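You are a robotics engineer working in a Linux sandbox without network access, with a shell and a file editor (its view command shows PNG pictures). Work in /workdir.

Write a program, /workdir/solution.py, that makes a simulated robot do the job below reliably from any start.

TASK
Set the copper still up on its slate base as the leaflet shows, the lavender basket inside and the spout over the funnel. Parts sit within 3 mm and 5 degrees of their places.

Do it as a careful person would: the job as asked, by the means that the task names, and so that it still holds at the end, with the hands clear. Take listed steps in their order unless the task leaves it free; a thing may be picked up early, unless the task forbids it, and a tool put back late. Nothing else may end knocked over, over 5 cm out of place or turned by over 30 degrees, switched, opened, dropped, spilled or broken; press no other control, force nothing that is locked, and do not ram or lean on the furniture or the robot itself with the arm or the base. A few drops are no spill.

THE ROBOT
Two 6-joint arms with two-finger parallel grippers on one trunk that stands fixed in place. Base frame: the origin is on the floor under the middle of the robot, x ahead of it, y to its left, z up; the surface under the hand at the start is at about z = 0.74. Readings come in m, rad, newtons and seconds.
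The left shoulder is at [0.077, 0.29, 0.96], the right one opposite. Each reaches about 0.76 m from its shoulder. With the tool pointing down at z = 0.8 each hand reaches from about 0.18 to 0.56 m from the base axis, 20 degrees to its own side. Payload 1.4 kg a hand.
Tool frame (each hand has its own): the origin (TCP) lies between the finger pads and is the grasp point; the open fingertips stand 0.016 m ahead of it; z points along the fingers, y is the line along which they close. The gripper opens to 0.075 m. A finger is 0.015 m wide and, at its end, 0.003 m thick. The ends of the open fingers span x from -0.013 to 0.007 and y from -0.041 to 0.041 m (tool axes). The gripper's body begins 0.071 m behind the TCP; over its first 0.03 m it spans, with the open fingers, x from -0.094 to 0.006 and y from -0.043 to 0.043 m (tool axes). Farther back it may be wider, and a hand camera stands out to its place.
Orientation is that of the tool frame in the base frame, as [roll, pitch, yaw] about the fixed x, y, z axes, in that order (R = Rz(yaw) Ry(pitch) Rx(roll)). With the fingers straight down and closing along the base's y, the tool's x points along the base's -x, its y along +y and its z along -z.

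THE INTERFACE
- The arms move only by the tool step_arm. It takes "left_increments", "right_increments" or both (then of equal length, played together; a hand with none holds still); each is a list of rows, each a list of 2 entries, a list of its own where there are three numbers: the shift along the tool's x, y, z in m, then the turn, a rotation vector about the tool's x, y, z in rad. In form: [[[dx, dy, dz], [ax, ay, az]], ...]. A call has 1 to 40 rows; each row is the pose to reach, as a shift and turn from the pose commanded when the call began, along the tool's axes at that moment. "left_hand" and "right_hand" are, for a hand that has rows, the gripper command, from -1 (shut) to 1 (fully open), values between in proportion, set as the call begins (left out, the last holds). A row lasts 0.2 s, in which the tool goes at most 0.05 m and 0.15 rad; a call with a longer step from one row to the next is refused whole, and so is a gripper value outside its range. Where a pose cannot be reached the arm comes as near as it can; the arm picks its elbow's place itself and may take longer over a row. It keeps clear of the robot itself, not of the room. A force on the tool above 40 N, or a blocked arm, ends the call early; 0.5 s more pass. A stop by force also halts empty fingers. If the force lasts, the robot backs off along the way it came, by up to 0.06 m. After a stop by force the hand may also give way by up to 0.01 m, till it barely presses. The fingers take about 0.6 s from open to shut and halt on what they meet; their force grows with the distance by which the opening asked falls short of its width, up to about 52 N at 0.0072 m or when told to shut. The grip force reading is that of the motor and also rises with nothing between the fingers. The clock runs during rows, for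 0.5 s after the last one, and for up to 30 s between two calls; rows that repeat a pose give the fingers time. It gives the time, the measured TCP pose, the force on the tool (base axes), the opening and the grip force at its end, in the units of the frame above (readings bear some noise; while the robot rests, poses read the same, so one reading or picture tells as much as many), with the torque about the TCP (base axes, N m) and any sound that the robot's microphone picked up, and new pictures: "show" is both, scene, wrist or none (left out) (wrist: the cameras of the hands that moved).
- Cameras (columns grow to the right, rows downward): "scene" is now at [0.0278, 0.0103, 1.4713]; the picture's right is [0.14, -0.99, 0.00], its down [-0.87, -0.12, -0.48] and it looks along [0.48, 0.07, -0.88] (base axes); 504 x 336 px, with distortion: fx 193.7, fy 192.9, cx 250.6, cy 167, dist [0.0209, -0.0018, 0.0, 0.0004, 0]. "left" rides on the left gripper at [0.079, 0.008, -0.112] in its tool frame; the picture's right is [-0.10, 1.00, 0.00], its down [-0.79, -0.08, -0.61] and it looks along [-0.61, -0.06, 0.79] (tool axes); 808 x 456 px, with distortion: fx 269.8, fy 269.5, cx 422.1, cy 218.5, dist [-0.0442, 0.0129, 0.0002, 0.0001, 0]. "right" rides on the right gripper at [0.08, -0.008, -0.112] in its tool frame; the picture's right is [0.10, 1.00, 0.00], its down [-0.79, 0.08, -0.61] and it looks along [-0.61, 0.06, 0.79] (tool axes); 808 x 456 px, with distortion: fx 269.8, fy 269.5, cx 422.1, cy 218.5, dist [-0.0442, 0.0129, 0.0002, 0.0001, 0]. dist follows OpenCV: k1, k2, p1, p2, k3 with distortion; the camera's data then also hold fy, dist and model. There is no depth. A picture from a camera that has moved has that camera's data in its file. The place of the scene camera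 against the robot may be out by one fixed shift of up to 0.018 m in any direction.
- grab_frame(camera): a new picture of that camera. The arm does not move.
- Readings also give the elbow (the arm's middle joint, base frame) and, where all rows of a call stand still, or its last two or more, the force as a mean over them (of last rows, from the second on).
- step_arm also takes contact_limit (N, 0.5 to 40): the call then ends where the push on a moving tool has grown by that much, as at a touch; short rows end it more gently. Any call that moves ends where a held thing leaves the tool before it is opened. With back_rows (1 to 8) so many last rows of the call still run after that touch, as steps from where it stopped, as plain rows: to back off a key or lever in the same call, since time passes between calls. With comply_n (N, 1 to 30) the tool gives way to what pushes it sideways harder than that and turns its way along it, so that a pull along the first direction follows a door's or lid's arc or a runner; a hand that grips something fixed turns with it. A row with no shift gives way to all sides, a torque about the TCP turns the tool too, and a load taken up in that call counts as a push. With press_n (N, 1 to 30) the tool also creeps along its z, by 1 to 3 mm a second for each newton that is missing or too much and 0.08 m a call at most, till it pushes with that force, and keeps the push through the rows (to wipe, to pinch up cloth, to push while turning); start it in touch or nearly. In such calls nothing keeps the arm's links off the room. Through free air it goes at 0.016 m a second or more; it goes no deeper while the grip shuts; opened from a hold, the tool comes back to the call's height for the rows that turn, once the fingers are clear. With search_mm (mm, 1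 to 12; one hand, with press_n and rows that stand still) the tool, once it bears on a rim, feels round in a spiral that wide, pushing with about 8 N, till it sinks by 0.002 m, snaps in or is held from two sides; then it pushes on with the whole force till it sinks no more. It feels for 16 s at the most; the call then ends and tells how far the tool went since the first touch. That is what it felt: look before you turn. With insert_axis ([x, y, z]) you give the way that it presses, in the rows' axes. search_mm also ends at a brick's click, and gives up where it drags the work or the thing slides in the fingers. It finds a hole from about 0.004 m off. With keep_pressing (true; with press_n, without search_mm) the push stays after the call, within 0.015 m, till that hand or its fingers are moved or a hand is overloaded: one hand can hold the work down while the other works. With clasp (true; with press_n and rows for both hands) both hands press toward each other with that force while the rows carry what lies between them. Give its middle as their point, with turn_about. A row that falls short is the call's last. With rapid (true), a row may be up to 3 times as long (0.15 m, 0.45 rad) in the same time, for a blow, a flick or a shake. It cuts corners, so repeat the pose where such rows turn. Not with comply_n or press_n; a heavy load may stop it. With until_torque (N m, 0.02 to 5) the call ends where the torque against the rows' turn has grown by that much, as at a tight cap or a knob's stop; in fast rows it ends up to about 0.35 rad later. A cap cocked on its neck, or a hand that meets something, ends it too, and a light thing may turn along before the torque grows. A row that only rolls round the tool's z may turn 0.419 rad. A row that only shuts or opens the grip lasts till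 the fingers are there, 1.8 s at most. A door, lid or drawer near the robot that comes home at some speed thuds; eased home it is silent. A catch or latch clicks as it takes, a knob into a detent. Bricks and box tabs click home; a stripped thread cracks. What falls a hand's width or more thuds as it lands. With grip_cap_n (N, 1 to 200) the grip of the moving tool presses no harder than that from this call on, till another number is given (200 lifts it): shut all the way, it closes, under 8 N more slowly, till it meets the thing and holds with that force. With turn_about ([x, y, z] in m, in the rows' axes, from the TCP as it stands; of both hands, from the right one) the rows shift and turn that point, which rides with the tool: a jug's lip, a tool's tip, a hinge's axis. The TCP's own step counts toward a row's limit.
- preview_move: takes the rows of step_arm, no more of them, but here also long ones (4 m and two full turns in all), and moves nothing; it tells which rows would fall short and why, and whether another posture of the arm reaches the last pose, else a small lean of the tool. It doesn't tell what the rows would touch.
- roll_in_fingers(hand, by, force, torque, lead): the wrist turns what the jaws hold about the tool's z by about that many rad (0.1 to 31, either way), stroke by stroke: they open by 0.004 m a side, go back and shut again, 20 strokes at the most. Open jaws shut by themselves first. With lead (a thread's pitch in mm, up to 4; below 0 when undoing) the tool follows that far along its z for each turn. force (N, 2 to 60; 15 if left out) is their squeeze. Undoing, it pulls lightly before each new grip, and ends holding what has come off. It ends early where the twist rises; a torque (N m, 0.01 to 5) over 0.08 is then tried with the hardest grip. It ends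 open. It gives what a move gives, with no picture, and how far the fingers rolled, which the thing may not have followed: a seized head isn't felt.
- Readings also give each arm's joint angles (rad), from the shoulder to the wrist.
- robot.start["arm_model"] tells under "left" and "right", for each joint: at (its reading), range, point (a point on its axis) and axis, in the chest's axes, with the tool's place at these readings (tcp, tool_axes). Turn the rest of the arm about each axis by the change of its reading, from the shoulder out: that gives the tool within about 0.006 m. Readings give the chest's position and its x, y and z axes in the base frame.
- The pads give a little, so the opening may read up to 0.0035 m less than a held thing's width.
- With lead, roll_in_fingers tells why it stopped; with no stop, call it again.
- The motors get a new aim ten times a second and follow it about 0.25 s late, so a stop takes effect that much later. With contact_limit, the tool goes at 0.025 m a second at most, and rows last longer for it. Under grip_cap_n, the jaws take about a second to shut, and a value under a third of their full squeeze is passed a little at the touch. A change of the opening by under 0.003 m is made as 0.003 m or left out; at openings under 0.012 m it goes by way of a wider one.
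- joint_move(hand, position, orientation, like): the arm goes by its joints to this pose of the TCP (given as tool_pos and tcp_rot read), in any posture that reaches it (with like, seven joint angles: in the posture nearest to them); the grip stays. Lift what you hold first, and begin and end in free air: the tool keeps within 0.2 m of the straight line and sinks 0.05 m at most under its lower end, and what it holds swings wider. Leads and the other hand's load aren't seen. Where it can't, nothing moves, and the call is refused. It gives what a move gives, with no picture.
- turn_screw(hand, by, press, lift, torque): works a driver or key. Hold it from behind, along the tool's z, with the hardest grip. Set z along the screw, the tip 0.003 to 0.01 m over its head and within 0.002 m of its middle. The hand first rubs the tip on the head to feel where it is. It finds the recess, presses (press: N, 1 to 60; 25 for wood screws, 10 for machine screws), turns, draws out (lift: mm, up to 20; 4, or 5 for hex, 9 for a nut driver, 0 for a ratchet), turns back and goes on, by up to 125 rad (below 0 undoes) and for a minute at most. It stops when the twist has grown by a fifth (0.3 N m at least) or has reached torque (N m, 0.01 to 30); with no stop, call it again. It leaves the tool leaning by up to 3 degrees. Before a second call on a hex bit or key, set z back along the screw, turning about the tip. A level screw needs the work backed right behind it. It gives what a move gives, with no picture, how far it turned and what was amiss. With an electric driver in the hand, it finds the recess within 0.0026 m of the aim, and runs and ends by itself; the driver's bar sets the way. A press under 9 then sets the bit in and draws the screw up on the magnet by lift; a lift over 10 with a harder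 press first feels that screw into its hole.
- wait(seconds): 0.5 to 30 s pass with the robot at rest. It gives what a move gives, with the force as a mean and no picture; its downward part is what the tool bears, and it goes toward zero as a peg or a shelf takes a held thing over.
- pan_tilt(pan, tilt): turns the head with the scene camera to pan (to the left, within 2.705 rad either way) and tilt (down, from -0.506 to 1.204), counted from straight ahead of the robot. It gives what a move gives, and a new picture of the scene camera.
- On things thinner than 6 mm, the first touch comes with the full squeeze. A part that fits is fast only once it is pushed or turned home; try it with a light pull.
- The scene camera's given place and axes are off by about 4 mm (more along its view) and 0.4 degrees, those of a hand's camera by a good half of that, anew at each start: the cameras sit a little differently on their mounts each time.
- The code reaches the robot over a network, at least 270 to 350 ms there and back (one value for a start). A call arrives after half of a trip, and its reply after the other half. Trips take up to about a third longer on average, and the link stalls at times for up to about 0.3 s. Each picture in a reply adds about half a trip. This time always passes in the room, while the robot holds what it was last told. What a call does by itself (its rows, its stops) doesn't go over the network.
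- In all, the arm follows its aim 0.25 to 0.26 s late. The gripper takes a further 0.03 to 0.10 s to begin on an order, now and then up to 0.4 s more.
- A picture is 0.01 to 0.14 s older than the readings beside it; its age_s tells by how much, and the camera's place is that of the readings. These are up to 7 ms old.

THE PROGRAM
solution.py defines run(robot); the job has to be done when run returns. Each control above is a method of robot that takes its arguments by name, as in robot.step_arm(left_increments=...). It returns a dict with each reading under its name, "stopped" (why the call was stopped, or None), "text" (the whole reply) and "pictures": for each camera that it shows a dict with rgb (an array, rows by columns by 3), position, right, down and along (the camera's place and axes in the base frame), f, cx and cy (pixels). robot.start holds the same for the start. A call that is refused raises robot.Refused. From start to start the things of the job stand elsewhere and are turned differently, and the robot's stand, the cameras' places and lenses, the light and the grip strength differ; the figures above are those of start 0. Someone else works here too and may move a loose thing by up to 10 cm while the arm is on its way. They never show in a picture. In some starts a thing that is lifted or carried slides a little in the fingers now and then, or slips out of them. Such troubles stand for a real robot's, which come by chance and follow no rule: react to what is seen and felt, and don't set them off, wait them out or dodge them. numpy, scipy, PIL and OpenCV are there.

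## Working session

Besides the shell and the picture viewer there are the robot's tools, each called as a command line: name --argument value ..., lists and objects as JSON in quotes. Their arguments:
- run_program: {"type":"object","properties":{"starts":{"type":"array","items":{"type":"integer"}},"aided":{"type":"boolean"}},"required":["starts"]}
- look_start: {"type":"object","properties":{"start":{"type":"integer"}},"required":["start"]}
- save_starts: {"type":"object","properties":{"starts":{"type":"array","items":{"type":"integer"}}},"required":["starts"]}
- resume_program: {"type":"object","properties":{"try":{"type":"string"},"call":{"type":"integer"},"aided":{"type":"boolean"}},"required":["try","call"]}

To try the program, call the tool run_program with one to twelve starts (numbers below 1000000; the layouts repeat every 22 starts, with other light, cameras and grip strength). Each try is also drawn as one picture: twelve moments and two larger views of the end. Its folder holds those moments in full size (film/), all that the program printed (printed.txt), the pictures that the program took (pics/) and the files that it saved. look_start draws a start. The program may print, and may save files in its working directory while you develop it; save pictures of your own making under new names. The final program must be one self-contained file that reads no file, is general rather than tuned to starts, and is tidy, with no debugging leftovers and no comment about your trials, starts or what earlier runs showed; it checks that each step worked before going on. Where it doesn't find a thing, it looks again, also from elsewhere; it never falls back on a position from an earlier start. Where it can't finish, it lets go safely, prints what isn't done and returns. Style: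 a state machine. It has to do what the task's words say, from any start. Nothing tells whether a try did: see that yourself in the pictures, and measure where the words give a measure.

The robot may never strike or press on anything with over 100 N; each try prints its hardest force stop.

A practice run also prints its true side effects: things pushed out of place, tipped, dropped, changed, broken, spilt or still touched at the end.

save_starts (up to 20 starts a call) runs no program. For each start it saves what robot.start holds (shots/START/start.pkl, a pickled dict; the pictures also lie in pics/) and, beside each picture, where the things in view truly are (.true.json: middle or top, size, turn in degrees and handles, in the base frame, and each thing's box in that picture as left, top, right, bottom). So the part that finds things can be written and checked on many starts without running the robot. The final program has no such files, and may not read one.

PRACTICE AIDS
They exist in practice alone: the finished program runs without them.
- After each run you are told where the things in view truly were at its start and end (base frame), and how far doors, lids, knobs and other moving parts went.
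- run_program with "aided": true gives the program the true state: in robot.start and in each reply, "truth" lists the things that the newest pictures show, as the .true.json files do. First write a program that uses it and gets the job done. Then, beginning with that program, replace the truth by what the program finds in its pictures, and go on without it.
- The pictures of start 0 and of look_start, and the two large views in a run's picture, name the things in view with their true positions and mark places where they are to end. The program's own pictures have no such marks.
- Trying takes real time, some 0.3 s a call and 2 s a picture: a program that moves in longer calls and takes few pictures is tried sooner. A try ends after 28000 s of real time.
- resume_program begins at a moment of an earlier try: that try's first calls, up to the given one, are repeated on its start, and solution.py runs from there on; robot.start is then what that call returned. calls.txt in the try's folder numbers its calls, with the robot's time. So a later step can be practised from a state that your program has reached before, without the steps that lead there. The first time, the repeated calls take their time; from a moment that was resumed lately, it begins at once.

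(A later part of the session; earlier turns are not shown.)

```bash
cd /workdir && cat src/00_head.py src/10_kinematics.py src/30_shapes.py
```

```text
"""Sets up the copper still on its slate base, in the order of the leaflet.

The hand cameras fit known outlines of the parts; the same fit calibrates the soft arms.
A state machine then takes each part through look, plan, pick, carry, seat and check.
"""
import collections
import contextlib
import functools
import itertools

import cv2
import numpy as np
from scipy import ndimage, sparse
from scipy.spatial import cKDTree
from scipy.spatial.distance import cdist
from scipy.spatial.transform import Rotation

MM = 0.001
DEG = np.pi / 180
TABLE_Z = 0.74
HANDS = ("left", "right")
X, Y, Z = np.eye(3)


# ---------------------------------------------------------------- poses

def turn(vector):
    return cv2.Rodrigues(np.asarray(vector, float))[0]


def turn_vector(R):
    return Rotation.from_matrix(R).as_rotvec()


def rot(axis, angle):
    """Turns about the x, y or z axis (0, 1, 2), one for each angle."""
    i, j = (axis + 1) % 3, (axis + 2) % 3
    R = np.zeros(np.shape(angle) + (3, 3))
    R[..., axis, axis] = 1
    R[..., i, i] = R[..., j, j] = np.cos(angle)
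    R[..., j, i] = np.sin(angle)
    R[..., i, j] = -R[..., j, i]
    return R


rot_x, rot_y, rot_z = (functools.partial(rot, axis) for axis in range(3))


def pose(R=np.eye(3), p=(0, 0, 0)):
    M = np.zeros(np.broadcast_shapes(R.shape[:-2], np.shape(p)[:-1]) + (4, 4))
    M[..., :3, :3], M[..., :3, 3], M[..., 3, 3] = R, p, 1
    return M


def shift(x=0.0, y=0.0, z=0.0):
    return pose(p=(x, y, z))


def inverse(M):
    back = np.swapaxes(M[..., :3, :3], -1, -2)
    return pose(back, -(back @ M[..., :3, 3:])[..., 0])


def apply(M, points):
    """Points carried by one pose, or one set of points (k, 3) carried by each of many poses."""
    if M.ndim > 2:
        return points @ np.swapaxes(M[..., :3, :3], -1, -2) + M[..., None, :3, 3]
    return np.asarray(points) @ M[:3, :3].T + M[:3, 3]


def unit(v):
    return v / (np.linalg.norm(v, axis=-1, keepdims=True) + 1e-12)


def angle_between(a, b):
    return np.arccos(np.clip(unit(a) @ unit(b), -1, 1))


def wrap(a):
    return (a + np.pi) % (2 * np.pi) - np.pi


def heading(v):
    return np.arctan2(v[1], v[0])


def pointing_down(yaw=0.0, pitch=0.0, roll=0.0):
    """Tool axes with the fingers down, then leant by pitch towards the bearing yaw."""
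    return rot_z(yaw) @ rot_y(np.pi - pitch) @ rot_z(roll)


# ---------------------------------------------------------------- the arms

SHOULDER = {"left": np.array([0.06, 0.3, 0.96]), "right": np.array([0.06, -0.3, 0.96])}
UPPER_ARM, FOREARM, WRIST = 0.264, np.array([-0.06, 0, 0.245]), 0.074
HAND = np.array([0.044, 0, 0.1663])
JOINT_AXIS = (2, 1, 1, 1, 0, 2)
JOINT_LOW = np.array([-2.58, -1.536, 0.035, -1.536, -1.536, -2.059])
JOINT_HIGH = np.array([2.58, 2.059, 3.054, 1.536, 1.536, 2.059])
LINK_MASS = ((1, 1.2, (0, 0, 0.13)), (2, 0.9, (-0.05, 0, 0.12)), (3, 0.45, (0, 0, 0.06)),
             (4, 0.35, (0, 0, 0)), (5, 0.7, (0.005, 0, 0.07)))
MOUNT = {"left": pose(turn(np.array([-28.44, -31.36, 91.77]) * DEG), (0.0796, 0.0078, -0.1119)),
         "right": pose(turn(np.array([-30.56, -27.73, 81.10]) * DEG), (0.0796, -0.0078, -0.1123))}


def link_frames(hand, q):
    """For joint angles (..., 6): the frame after each joint, then the tool's."""
    frames = [np.eye(4)]
    for k, origin in enumerate((SHOULDER[hand], (0.02, 0, 0), (0, 0, UPPER_ARM), FOREARM, (0, 0, WRIST), (0, 0, 0))):
        frames.append(frames[-1] @ pose(rot(JOINT_AXIS[k], q[..., k]), origin))
    return frames[1:] + [frames[-1] @ shift(*HAND)]


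def forward(hand, q):
    return link_frames(hand, q)[-1]


def solve_joints(hand, M, offsets=0.0):
    """Joint angles for tool poses (..., 4, 4) and how far they stay from every limit (rad)."""
    R = M[..., :3, :3]
    wrist = M[..., :3, 3] - R @ HAND - SHOULDER[hand]
    yaw = np.arctan2(wrist[..., 1], wrist[..., 0])
    c, s = np.cos(yaw)[..., None], np.sin(yaw)[..., None]
    ahead, aside = c * R[..., 0, :] + s * R[..., 1, :], c * R[..., 1, :] - s * R[..., 0, :]
    pitch = np.arctan2(ahead[..., 2], R[..., 2, 2]) % (2 * np.pi)
    x = np.hypot(wrist[..., 0], wrist[..., 1]) - 0.02 - WRIST * np.sin(pitch)
    z = wrist[..., 2] - WRIST * np.cos(pitch)
    length = np.linalg.norm(FOREARM)
    cos_elbow = (x * x + z * z - UPPER_ARM ** 2 - length ** 2) / (2 * UPPER_ARM * length)
    elbow = np.arccos(np.clip(cos_elbow, -1, 1))
    q1 = np.arctan2(x, z) - np.arctan2(length * np.sin(elbow), UPPER_ARM + length * np.cos(elbow))
    q2 = elbow - np.arctan2(FOREARM[0], FOREARM[2])
    q = np.stack([yaw, q1, q2, pitch - q1 - q2, np.arcsin(np.clip(-aside[..., 2], -1, 1)),
                  np.arctan2(aside[..., 0], aside[..., 1])], -1)
    margin = np.minimum(q - offsets - JOINT_LOW, JOINT_HIGH - q + offsets).min(-1)
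    return q, np.minimum(margin, np.where(cos_elbow < 1, elbow - 0.25, 0.75 - cos_elbow))


def joint_twists(frames):
    """Columns: the motion (shift at the origin, turn) that each joint gives to the hand."""
    axes = np.array([F[:3, k] for F, k in zip(frames, JOINT_AXIS)])
    points = np.array([F[:3, 3] for F in frames[:6]])
    return np.hstack([np.cross(points, axes), axes]).T


def weight_torques(frames, masses):
    """The joint torques of weights, given as rows of link, mass and place on that link."""
    twists, torque = joint_twists(frames), np.zeros(6)
    for link, mass, centre in masses:
        weight = -9.81 * mass * Z
        torque[:link + 1] += (np.r_[weight, np.cross(apply(frames[link], centre), weight)] @ twists)[:link + 1]
    return torque


class Calibration:
    """How an arm truly stands against its readings.

    The values are joint offsets (6), sag per torque (4), the camera's seat (6), the shoulder's seat (6)
    and the mass in the hand. The play is what the latest picture showed beyond these.
    """

    USUAL = np.r_[np.array([0, 0.45, -0.65, 0.5, 0, 0, 0.04, 0.025, 0.48, 1.29]) * DEG,
                  [0] * 8, -1.5 * MM, 0, -0.7 * DEG, 0, 0]
    SPREAD = np.r_[np.array([1.0, 0.5, 0.7, 2.7, 1.8, 3.7, 0.03, 0.04, 0.17, 0.25]) * DEG,
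                   np.array([1.6, 1.6, 4.5]) * MM, [0.22 * DEG] * 3, [1.5 * MM] * 3, [0.05 * DEG] * 3, 1e-3]
    TRUNK_SPREAD = np.array([0, 0, 1.5 * MM, 0.35 * DEG, 0.45 * DEG, 0])
    PLAY = np.array([0.08, 0.05, 0.06, 0.1, 0.1, 0.12]) * DEG
    CHEST = np.array([0, 0, 0.96])

    def __init__(self, hand):
        self.hand = hand
        self.values = self.USUAL.copy()
        self.play = np.zeros(6)

    def softness(self):
        return np.r_[0, self.values[6:10], 0]

    def torques(self, frames):
        return weight_torques(frames, LINK_MASS + ((6, self.values[22], (0, 0, 0.02)),))

    def error(self, q):
        return self.values[:6] + self.softness() * self.torques(link_frames(self.hand, q))

    def seat(self):
        return pose(turn(self.values[19:22]), self.CHEST + self.values[16:19]) @ shift(*-self.CHEST)

    def mount(self):
        return MOUNT[self.hand] @ pose(turn(self.values[13:16]), self.values[10:13])

    def frames(self, q, play):
        """The true link frames at the joint readings q."""
        return self.seat() @ np.array(link_frames(self.hand, q + self.error(q) + play))

    def solve(self, M):
        """The true joint angles for true tool poses, and the margin of their readings to the limits."""
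        return solve_joints(self.hand, inverse(self.seat()) @ M, self.values[:6])

    def joints_for(self, M):
        """The joint readings at which the tool truly has the pose M."""
        q = self.solve(M)[0] - self.play
        return q - self.error(q - self.error(q))
# ---------------------------------------------------------------- shapes (mm)

FINGER_SECTIONS = (
    (-60, (6.1, 1.1), (8.8, 21.7), (-88.3, 25.7), -79.8), (-50, (5.6, 1.4), (9, 20.1), (-72.8, 23.7), -61.1),
    (-40, (5.4, 1.6), (8.7, 16.5), (-56.3, 18.8), -44.5), (-30, (5.4, 1.3), (8.7, 12.3), (-43.7, 14.9), -36.5),
    (-20, (5.6, 0.8), (8.5, 8.3), (-34.7, 10.5), -30.2), (-10, (5.8, 0.3), (8, 5.6), (-26.1, 6.9), -24.2),
    (0, (6.1, 0.1), (7.9, 4.1), (-17.3, 5.1), -17.7), (8, (6.1, -0.1), (7.7, 2.8), (-9.6, 3.7), -10.9),
    (14.8, (5.8, -0.1), (6.8, 2.1), (-3.4, 2.5), -4.5))
FINGERS = {side: Mesh(loft([[(x, side * y, z) for x, y in (a, b, c, (d, 0))][::side]
                            for z, a, b, c, d in FINGER_SECTIONS], "iron")) for side in (1, -1)}
PALM = Mesh(box((-94, -44, -100), (10, 44, -60), "iron"))


def fingers_at(gap):
    return [(mesh, shift(y=side * gap / 2)) for side, mesh in FINGERS.items()]


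def stand(radius, height):
    inner = radius - 4.1
    legs = [box((inner + 0.8, -8, 12), (radius - 0.7, 8, height - 12.5), "iron", pose(rot_z(k * 90 * DEG)))
            for k in range(4)]
    return Mesh(lathe((inner, 0, "iron"), (radius, 0), (radius, 12.5), (inner, 12.5), (inner, 0)),
                lathe((inner, height - 13, "iron"), (radius, height - 13), (radius, height), (inner + 1.1, height),
                      (inner, height - 1.5), (inner, height - 13)), *legs)


def ring(x, inner, outer):
    return lathe((inner, 16, "brass"), (outer, 16), (outer - 1.3, 25), (inner + 1, 25), (inner, 16), at=shift(x * MM))


def drilled(x):
    return lathe((0, 19, "hole"), (7, 19), (7, 20.1), (0, 20.1), sides=16, at=shift(x * MM))


WIDE_RING, MIDDLE_RING, SMALL_RING = -92.6, 47.5, 119.8
PEG = ((0, -13, "brass"), (3, -13), (5, -9), (5, 0), (10.3, 0), (10.3, 5))
HOLES = (2.5, 62.5, 132.5)
MESHES = {
    "base": Mesh(box((-157.3, -64.8, 0), (157.3, 64.8, 16), "slate"),
                 ring(WIDE_RING, 27.1, 44.3), ring(MIDDLE_RING, 25.9, 34.3), ring(SMALL_RING, 24, 28.5)),
    "burner": Mesh(lathe((0, 0, "brass"), (24, 0), (24.9, 1.3), (24.9, 21.5), (20.5, 27.4), (7, 30.1), (7, 38),
                         (3.1, 38, "white"), (3.1, 44), (0, 44))),
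    "wide stand": stand(50.2, 60),
    "boiler": Mesh(lathe((0, 0, "copper"), (44, 0), (44, 7.5), (50.9, 7.5), (53.7, 15.6), (55, 29.4), (52.3, 43),
                         (44.5, 54.5), (34.6, 60), (34.6, 62), (28.8, 62), (28.8, 77), (25.6, 77, "inside"),
                         (25.6, 20), (0, 20))),
    "basket": Mesh(lathe((0, 0, "steel"), (22.5, 0), (23.7, 2), (23.7, 33.7), (28, 33.7), (28, 35.8),
                         (23.4, 35.8, "lavender"), (3.9, 40, "brass"), (3.9, 44.7), (6.9, 44.7), (6.9, 56.5),
                         (5, 59), (0, 59))),
    "dome": Mesh(lathe((0, 40, "inside"), (31, 30), (31, 0, "copper"), (34, 0), (34, 16.7), (39.5, 23), (41.9, 32.6),
                       (39.2, 42.6), (27.9, 53), (11.5, 63.3), (11.5, 83), (8.6, 83, "inside"), (6.7, 77), (6.7, 60),
                       (0, 60))),
    "flask": Mesh(lathe((0, 0, "glass"), (22, 0), (22, 8.6, "navy"), (22, 25.4, "glass"), (22, 30.7), (11.5, 43.2),
                        (11.5, 55), (7.9, 55, "inside"), (7.9, 35), (0, 35))),
    "funnel": Mesh(lathe((3.7, 0, "white"), (5, 0), (6, 13), (20.1, 25.2), (20.1, 30.8, "navy"), (20.3, 34),
                         (18.3, 34, "white"), (18.3, 25.2), (3.7, 14.9, "inside"), (3.7, 0))),
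    "tall stand": stand(40.2, 90),
    "pot": Mesh(lathe((0, 0, "copper"), (34, 0), (34, 7.5), (41, 7.5), (41, 65.8), (37.8, 65.8, "inside"),
                      (37.8, 15), (0, 15)),
                lathe((0, 50, "brass"), (11.5, 50), (11.5, 90), (8.6, 90, "inside"), (6.7, 84), (6.7, 70), (0, 70)),
                bent_tube((40, 23.5), (72.3, 18.5), (72.3, 6), 5, 3, "brass", 12)),
    "pipe": Mesh(lathe(*PEG, (9.4, 5), (9.4, 40), (6.3, 40, "inside"), (4.7, 36), (4.7, 20), (0, 20), sides=32),
                 bent_tube((7, 25), (140, 5.9), (140, -23), 13, 6, "copper"),
                 lathe(*PEG, (0, 5), sides=32, at=shift(140 * MM, 0, -25 * MM))),
    "thermometer": Mesh(lathe((0, 0, "steel"), (1.5, 0), (3.4, 4), (3.4, 14, "cork"), (9.2, 14), (9.2, 26),
                              (5.9, 26, "white"), (5.9, 59), (3.8, 62), (0, 62), sides=24)),
    "block": Mesh(box((-162.5, -24, 0), (162.5, 24, 20), "oak"), box((-157.5, -20, 20), (-117.5, 20, 45), "oak"),
                  *map(drilled, HOLES)),
}
```

```bash
cd /workdir && cat src/40_vision.py
```

```text
# ---------------------------------------------------------------- pictures and the fit of outlines

BEARINGS = 8


def camera_pose(picture):
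    u, _, v = np.linalg.svd(np.column_stack([picture["right"], picture["down"], picture["along"]]))
    return pose(u @ v, picture["position"])


def tool_pose(reply, hand):
    R = Rotation.from_euler("xyz", reply[hand + "_tcp_rot"]).as_matrix()
    return pose(R, reply[hand + "_tool_pos"])


def sample(image, uv, method=cv2.INTER_LINEAR):
    """The image's values at pixel places (..., 2)."""
    flat = np.asarray(uv, np.float32).reshape(-1, 2)
    padded = np.vstack([flat, np.zeros((-len(flat) % 1024 + 1024, 2), np.float32)]).reshape(-1, 1024, 2)
    values = cv2.remap(image, padded, None, method, borderMode=cv2.BORDER_REPLICATE)
    return values.reshape((-1,) + image.shape[2:])[:len(flat)].reshape(uv.shape[:-1] + image.shape[2:])


class View:
    """One picture of a hand camera, with the arm's state when it was taken."""

    def __init__(self, calibration, picture, gap):
        self.calibration, self.hand, self.gap = calibration, calibration.hand, gap
        self.rgb = picture["rgb"]
        self.focal = np.array([picture["f"], picture.get("fy", picture["f"])])
        self.middle = np.array([picture["cx"], picture["cy"]])
        self.distortion = picture.get("dist", np.zeros(5))
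        self.q = solve_joints(self.hand, camera_pose(picture) @ inverse(MOUNT[self.hand]))[0]
        self.play = np.zeros(6)
        r, g, b = self.rgb.astype(np.float32).transpose(2, 0, 1)
        self.planes = np.dstack([(r + g + b) / 3, 1.2 * (r - g), 1.2 * (g - b)])
        self.update()
        self.clear = self.clear_of_gripper()
        self.distances = self.edge_distances()
        self.tones = self.tones_against_table()

    def update(self):
        self.frames = self.calibration.frames(self.q, self.play)
        self.tool = self.frames[-1]
        self.camera = self.tool @ self.calibration.mount()
        self.eye = self.camera[:3, 3]

    def project(self, points):
        """Pixel places of points of the room, and whether they fall into the picture."""
        local = (points - self.eye) @ self.camera[:3, :3]
        xy = np.clip(local[..., :2] / np.maximum(local[..., 2:], 1e-3), -2.2, 2.2)
        k1, k2, p1, p2, k3 = self.distortion
        x, y = xy[..., 0], xy[..., 1]
        r2 = x * x + y * y
        radial = 1 + r2 * (k1 + r2 * (k2 + r2 * k3))
        u = (x * radial + 2 * p1 * x * y + p2 * (r2 + 2 * x * x)) * self.focal[0] + self.middle[0]
        v = (y * radial + p1 * (r2 + 2 * y * y) + 2 * p2 * x * y) * self.focal[1] + self.middle[1]
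        rows, columns = self.rgb.shape[:2]
        inside = (local[..., 2] > 0.02) & (u > 3) & (u < columns - 4) & (v > 3) & (v < rows - 4)
        return np.stack([u, v], -1), inside

    def clear_of_gripper(self):
        """A mask of the pixels that the hand's own body and fingers leave free."""
        mask = np.ones(self.rgb.shape[:2], np.uint8)
        for mesh, M in [(PALM, np.eye(4))] + fingers_at(self.gap):
            for quad in self.project(apply(self.tool @ M, mesh.quads))[0]:
                cv2.fillConvexPoly(mask, quad.round().astype(np.int32), 0)
        return cv2.erode(mask, np.ones((7, 7), np.uint8))

    def tones_against_table(self):
        """Brightness, redness and blueness as logarithms, with the table top's own at zero."""
        r, g, b = np.log(cv2.GaussianBlur(self.rgb, (0, 0), 0.6).astype(np.float32) + 8).transpose(2, 0, 1)
        tones = np.dstack([(r + g + b) / 3, r - g, b - g])
        spots = np.mgrid[0.18:0.62:0.008, -0.25:0.55:0.008, TABLE_Z:1].reshape(3, -1).T
        uv, seen = self.sees(spots)
        table = sample(tones, uv[seen]) if seen.sum() > 100 else tones[self.clear > 0][::50]
        low, high = np.percentile(table[:, 0], (45, 90))
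        return tones - np.median(table[(table[:, 0] >= low) & (table[:, 0] <= high)], 0)

    def edge_distances(self):
        """One picture below the other for each bearing: quarter pixels to the nearest edge of that bearing."""
        smooth = cv2.GaussianBlur(self.planes, (0, 0), 0.8)
        du, dv = (cv2.Sobel(smooth, cv2.CV_32F, k, 1 - k) / 8 for k in (1, 0))
        uu, vv, uv = (du * du).sum(2), (dv * dv).sum(2), (du * dv).sum(2)
        bearing = np.arctan2(2 * uv, uu - vv) / 2
        strength = 1000 * np.sqrt(uu + vv) / (smooth[..., 0] + 30)
        edges = cv2.Canny(*((strength * f(bearing)).astype(np.int16) for f in (np.cos, np.sin)), 30, 55, L2gradient=True)
        edges = (edges > 0) & (self.clear > 0)
        steps = bearing / np.pi * BEARINGS
        others = [~edges | (np.abs((steps - k + BEARINGS / 2) % BEARINGS - BEARINGS / 2) > 0.9) for k in range(BEARINGS)]
        distances = [cv2.distanceTransform(mask.astype(np.uint8), cv2.DIST_L2, 3) for mask in others]
        return np.minimum(4 * np.vstack(distances), 255).astype(np.uint8)

    def distance_to_edge(self, uv, normal):
        rows = self.rgb.shape[0]
        bearing = np.round(np.arctan2(normal[:, 1], normal[:, 0]) / np.pi * BEARINGS) % BEARINGS
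        places = np.stack([uv[..., 0], np.clip(uv[..., 1], 0, rows - 1) + np.float32(rows * bearing)], -1)
        return sample(self.distances, places, cv2.INTER_NEAREST) / np.float32(4)

    def sees(self, points):
        uv, inside = self.project(points)
        return uv, inside & (sample(self.clear, uv, cv2.INTER_NEAREST) > 0)

    def edges_across(self, uv, normal, reach):
        """The strongest edges on short lines across an outline: their offsets (px) and contrasts."""
        steps = np.arange(-reach - 1, reach + 1.25, 0.5)
        tangent = normal[:, ::-1] * (1, -1)
        lines = uv[:, None] + steps[:, None] * normal[:, None]
        profile = sum(sample(self.planes, lines + k * tangent[:, None], cv2.INTER_CUBIC) for k in (-1, 0, 1)) / 3
        slope = np.linalg.norm(profile[:, 3:] - profile[:, :-3], axis=2)
        a, b, c = slope[:, :-2], slope[:, 1:-1], slope[:, 2:]
        peak = (b > a) & (b >= c)
        offset = steps[1:-4] + 0.75 + peak * 0.25 * (a - c) / np.minimum(a - 2 * b + c, -1e-6)
        contrast = peak * b / ((profile[:, 4:-1, 0] + profile[:, 1:-4, 0]) / 2 + 30)
        best = np.argsort(-contrast, axis=1)[:, :4]
        return np.take_along_axis(offset, best, 1), np.take_along_axis(contrast, best, 1)


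class Outline:
    """What a view should show of a mesh at a pose."""

    def __init__(self, view, mesh, M, others=(), spacing=3.0, masked=True):
        points, normal, rim, face = mesh.outline(apply(inverse(M), view.eye), spacing / view.focal[0])
        points, normal = apply(M, points), normal @ M[:3, :3].T
        self.whole = len(points)
        uv, seen = view.sees(points) if masked else view.project(points)
        for other, at in others:
            back = inverse(at)
            ahead = points[seen] + 2 * MM * unit(view.eye - points[seen])
            seen[seen] = other.cast(apply(back, view.eye), apply(back, ahead))[0] > 1
        self.points, self.uv, self.rim, self.stuff = points[seen], uv[seen], rim[seen], mesh.stuff[face[seen]]
        normal = normal[seen]
        along = unit(np.cross(self.points - view.eye, normal))
        self.normal = unit(view.project(self.points + 1e-4 * along)[0] - self.uv)[:, ::-1] * (1, -1)
        gain = ((view.project(self.points + 1e-4 * normal)[0] - self.uv) * self.normal).sum(1) / 1e-4
        self.normal *= np.sign(gain)[:, None]
        pull = normal * np.abs(gain)[:, None]
        self.wrench = np.hstack([pull, np.cross(self.points, pull)])

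    def __len__(self):
        return len(self.uv)

    def only(self, chosen):
        for field in ("points", "uv", "rim", "stuff", "normal", "wrench"):
            setattr(self, field, getattr(self, field)[chosen])
        return self

    def flow(self, view):
        """How the pixels move with each part of a twist."""
        ways = [np.broadcast_to(axis, self.points.shape) for axis in (X, Y, Z)]
        ways += [np.cross(axis, self.points) for axis in (X, Y, Z)]
        return np.stack([(view.project(self.points + 1e-4 * way)[0] - self.uv) / 1e-4 for way in ways], -1)

    def match(self, view, reach):
        """For each point, the offset of the likeliest edge and a weight for it."""
        offset, contrast = view.edges_across(self.uv, self.normal, reach)
        merit = np.clip(contrast - 0.04, 0, 0.25) ** 1.5 * np.exp(-0.5 * (2.5 * offset / reach) ** 2)
        best = merit.argmax(1)[:, None]
        offset, merit = np.take_along_axis(offset, best, 1)[:, 0], np.take_along_axis(merit, best, 1)[:, 0]
        return offset, merit / (merit + 0.008) / (1 + (3 * offset / reach) ** 2) * np.where(self.rim, 1, 0.6)


def finger_outlines(view):
    fingers = [(mesh, view.tool @ M) for mesh, M in fingers_at(view.gap)]
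    outlines = [Outline(view, *finger, [other], masked=False) for finger, other in zip(fingers, fingers[::-1])]
    return [o.only(o.rim & (apply(inverse(view.tool), o.points)[:, 2] > -44 * MM)) for o in outlines]


def twists_about(point, R=np.eye(3)):
    """Columns: shifts along, and turns about, the axes R set at a point."""
    return np.block([[R, np.cross(point, R.T).T], [np.zeros((3, 3)), R]])


class Thing:
    """A thing's pose is in the room's frame, or in the tool frame of the hand that holds it."""

    def __init__(self, name, mesh, slot):
        self.name, self.mesh, self.slot = name, mesh, slice(slot, slot + 6)
        self.pose, self.holder = None, None

    def centre(self):
        return apply(self.pose, self.mesh.centre)


class World:
    """All that is estimated, with one covariance: both arms' calibrations and the things' poses."""

    EDGE_NOISE = 0.5
    FREE_POINTS = 30

    def __init__(self):
        size = len(Calibration.SPREAD)
        self.arms = {hand: Calibration(hand) for hand in HANDS}
        self.arm_slot = {hand: slice(k * size, (k + 1) * size) for k, hand in enumerate(HANDS)}
        self.things = {name: Thing(name, mesh, 2 * size + 6 * k) for k, (name, mesh) in enumerate(MESHES.items())}
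        self.first_covariance = np.diag(np.r_[Calibration.SPREAD, Calibration.SPREAD, np.ones(6 * len(MESHES))] ** 2)
        seats = np.r_[16:22, size + 16:size + 22]
        self.first_covariance[np.ix_(seats, seats)] += np.tile(np.diag(Calibration.TRUNK_SPREAD ** 2), (2, 2))
        self.covariance = self.first_covariance.copy()
        self.tools = {}

    def put(self, name, M, spread, holder=None, about=(0, 0, 0)):
        """Sets a thing's pose afresh. The spread is of shifts, and of turns about a point of its mesh."""
        thing = self.things[name]
        thing.pose, thing.holder = M.copy(), holder
        self.covariance[thing.slot, :] = self.covariance[:, thing.slot] = 0
        ways = twists_about(M[:3, :3] @ about) * spread
        self.covariance[thing.slot, thing.slot] = ways @ ways.T

    def set_load(self, hand, mass, spread):
        slot = self.arm_slot[hand].start + 22
        self.arms[hand].values[22] = mass
        self.covariance[slot, :] = self.covariance[:, slot] = 0
        self.covariance[slot, slot] = spread ** 2

    def age(self):
        """Lets all estimates grow a little less sure."""
        drift = [0.015 * Calibration.SPREAD] * 2 + [np.repeat([0.12 * MM, 0.04 * DEG], 3)] * len(self.things)
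        self.covariance += np.diag(np.concatenate(drift) ** 2)

    def known(self):
        return [name for name, thing in self.things.items() if thing.pose is not None]

    def in_room(self, thing, view=None):
        if thing.holder is None:
            return thing.pose
        return (view.tool if view is not None and view.hand == thing.holder else self.tools[thing.holder]) @ thing.pose

    def outline(self, view, name, M=None, spacing=3.0):
        thing = self.things[name]
        others = [(t.mesh, self.in_room(t, view)) for t in self.things.values()
                  if t is not thing and t.pose is not None]
        return Outline(view, thing.mesh, self.in_room(thing, view) if M is None else M, others, spacing)

    def snapshot(self):
        return ({hand: arm.values.copy() for hand, arm in self.arms.items()}, self.covariance.copy(),
                {name: (None if t.pose is None else t.pose.copy(), t.holder) for name, t in self.things.items()})

    def restore(self, snapshot, views=(), plays=None):
        values, covariance, poses = snapshot
        self.covariance = covariance.copy()
        for hand in HANDS:
            self.arms[hand].values = values[hand].copy()
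        for name, (M, holder) in poses.items():
            self.things[name].pose, self.things[name].holder = None if M is None else M.copy(), holder
        for k, view in enumerate(views):
            view.play[:] = plays[k] if plays else 0
            view.update()

    def motions(self, view, play_slot, size):
        """How the tool and the camera of a view move with each unknown."""
        slot, twists = self.arm_slot[view.hand].start, joint_twists(view.frames)
        tool = np.zeros((6, size))
        tool[:, slot:slot + 6] = tool[:, play_slot] = twists
        tool[:, slot + 6:slot + 10] = (twists * view.calibration.torques(view.frames))[:, 1:5]
        tool[:, slot + 22] = twists @ (view.calibration.softness() * weight_torques(view.frames, [(6, 1, (0, 0, 0.02))]))
        tool[:, slot + 16:slot + 22] = twists_about(Calibration.CHEST)
        camera = tool.copy()
        camera[:, slot + 10:slot + 16] = twists_about(view.eye, view.camera[:3, :3])
        return tool, camera

    def search(self, views, names):
        """A coarse step for all estimates: tries many within their spread and keeps the best on the edges."""
        count = len(self.covariance)
        root, seen = np.linalg.cholesky(self.covariance), []
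        for view in views:
            view.update()
            tool, camera = self.motions(view, slice(count, count + 6), count + 6)
            for outline, motion in filter(None, (self.relative_motion(view, n, tool, camera, 3) for n in names)):
                if len(outline) >= 8:
                    seen.append((view, outline, motion[:, :count] @ root))
        if not seen:
            return np.zeros(count)
        total = sum(len(outline) for _, outline, _ in seen)
        seen = [(view, outline.only(slice(None, None, total // 400 + 1)), motion) for view, outline, motion in seen]
        flows = [outline.flow(view) @ motion for view, outline, motion in seen]
        stacked = np.concatenate(flows).reshape(-1, count)
        power, ways = np.linalg.eigh(stacked.T @ stacked / (len(stacked) / 2))
        ways, pixels = ways[:, power > 0.3], np.sqrt(power[power > 0.3])
        if not len(pixels):
            return np.zeros(count)
        flows = [np.float32(flow @ ways).reshape(-1, len(pixels)).T for flow in flows]
        random = np.random.default_rng(0)
        tries = random.normal(0, 1.3, (int(np.clip(20 * np.prod(np.maximum(pixels / 2, 1)), 300, 4000)), len(pixels)))
        blur = max(2.0, pixels.max() / 3)
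        while True:
            score = -0.004 * (tries ** 2).sum(1)
            for (view, outline, _), flow in zip(seen, flows):
                uv = np.float32(outline.uv) + (np.float32(tries) @ flow).reshape(len(tries), -1, 2)
                near = 1 / (1 + (view.distance_to_edge(uv, outline.normal) / blur) ** 2)
                score += near @ np.where(outline.rim, 1, 0.6) / (len(stacked) / 2)
            best = tries[np.argsort(-score)[:max(5, len(tries) // 40)]]
            if blur < 1.2:
                return root @ ways @ best[0]
            blur *= 0.75
            tries = np.vstack([best, np.repeat(best, 24, 0)])
            tries[len(best):] += random.normal(0, 1, tries[len(best):].shape) * np.minimum(0.7, 0.8 * blur / pixels)

    def fit(self, views, names, reaches=(4, 3, 2, 1.5), fingers=False, keep=True, search=False, afresh=False):
        """Moves all estimates so that the named things' outlines lie on edges in the views."""
        count = len(self.covariance)
        size = count + 6 * len(views)
        prior = np.zeros((size, size))
        prior[:count, :count] = np.linalg.inv(self.covariance)
        prior[count:, count:] = np.diag(np.tile(Calibration.PLAY ** -2, len(views)))
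        moved = np.r_[np.zeros(count), np.concatenate([view.play for view in views])]
        if afresh:
            for hand, arm in self.arms.items():
                moved[self.arm_slot[hand]] = arm.values - arm.USUAL
        if search:
            step = np.r_[self.search(views, names), np.zeros(size - count)]
            moved += step
            self.advance(step, views)
        for reach in reaches:
            normal, pull = prior.copy(), -prior @ moved
            for k, view in enumerate(views):
                view.update()
                tool, camera = self.motions(view, slice(count + 6 * k, count + 6 * k + 6), size)
                seen = [self.relative_motion(view, name, tool, camera, reach) for name in names]
                if fingers:
                    seen += [(outline, tool - camera) for outline in finger_outlines(view)]
                for outline, motion in filter(None, seen):
                    if len(outline) < 8:
                        continue
                    offset, weight = outline.match(view, reach)
                    weight *= min(1, self.FREE_POINTS / (weight.sum() + 1e-9)) / max(self.EDGE_NOISE, reach / 6) ** 2
                    weighted = outline.wrench.T * weight
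                    normal += motion.T @ (weighted @ outline.wrench) @ motion
                    pull += motion.T @ (weighted @ offset)
            step = np.linalg.solve(normal, pull)
            moved += step
            self.advance(step, views)
        if keep:
            self.covariance = np.linalg.inv(normal)[:count, :count]

    def relative_motion(self, view, name, tool, camera, reach):
        """A thing's outline in a view, and how it moves against the camera with each unknown."""
        thing = self.things[name]
        if thing.pose is None or thing.holder not in (None, view.hand):
            return None
        M = self.in_room(thing, view)
        if not view.project(apply(M, thing.mesh.corners[::7]))[1].any():
            return None
        if thing.holder is None:
            motion = -camera
            motion[:, thing.slot] = twists_about(M[:3, 3])
        else:
            motion = tool - camera
            motion[:, thing.slot] = twists_about(M[:3, 3], view.tool[:3, :3])
        return self.outline(view, name, M, max(2.5, reach)), motion

    def advance(self, step, views):
        for hand in HANDS:
            self.arms[hand].values += step[self.arm_slot[hand]]
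        for thing in self.things.values():
            if thing.pose is not None:
                thing.pose = pose(turn(step[thing.slot][3:]) @ thing.pose[:3, :3], thing.pose[:3, 3] + step[thing.slot][:3])
        for view, change in zip(views, step[len(self.covariance):].reshape(-1, 6)):
            view.play += change
            view.update()

    def support(self, views, name, M=None):
        """The share of a thing's visible rim that lies on an edge, and how many rim points are visible."""
        good = total = 0
        for view in views:
            outline = self.outline(view, name, M)
            if len(outline):
                offset, contrast = view.edges_across(outline.uv, outline.normal, 2)
                good += (((np.abs(offset) < 1.0) & (contrast > 0.07)).any(1) & outline.rim).sum()
                total += outline.rim.sum()
        return good / max(total, 1), total
```

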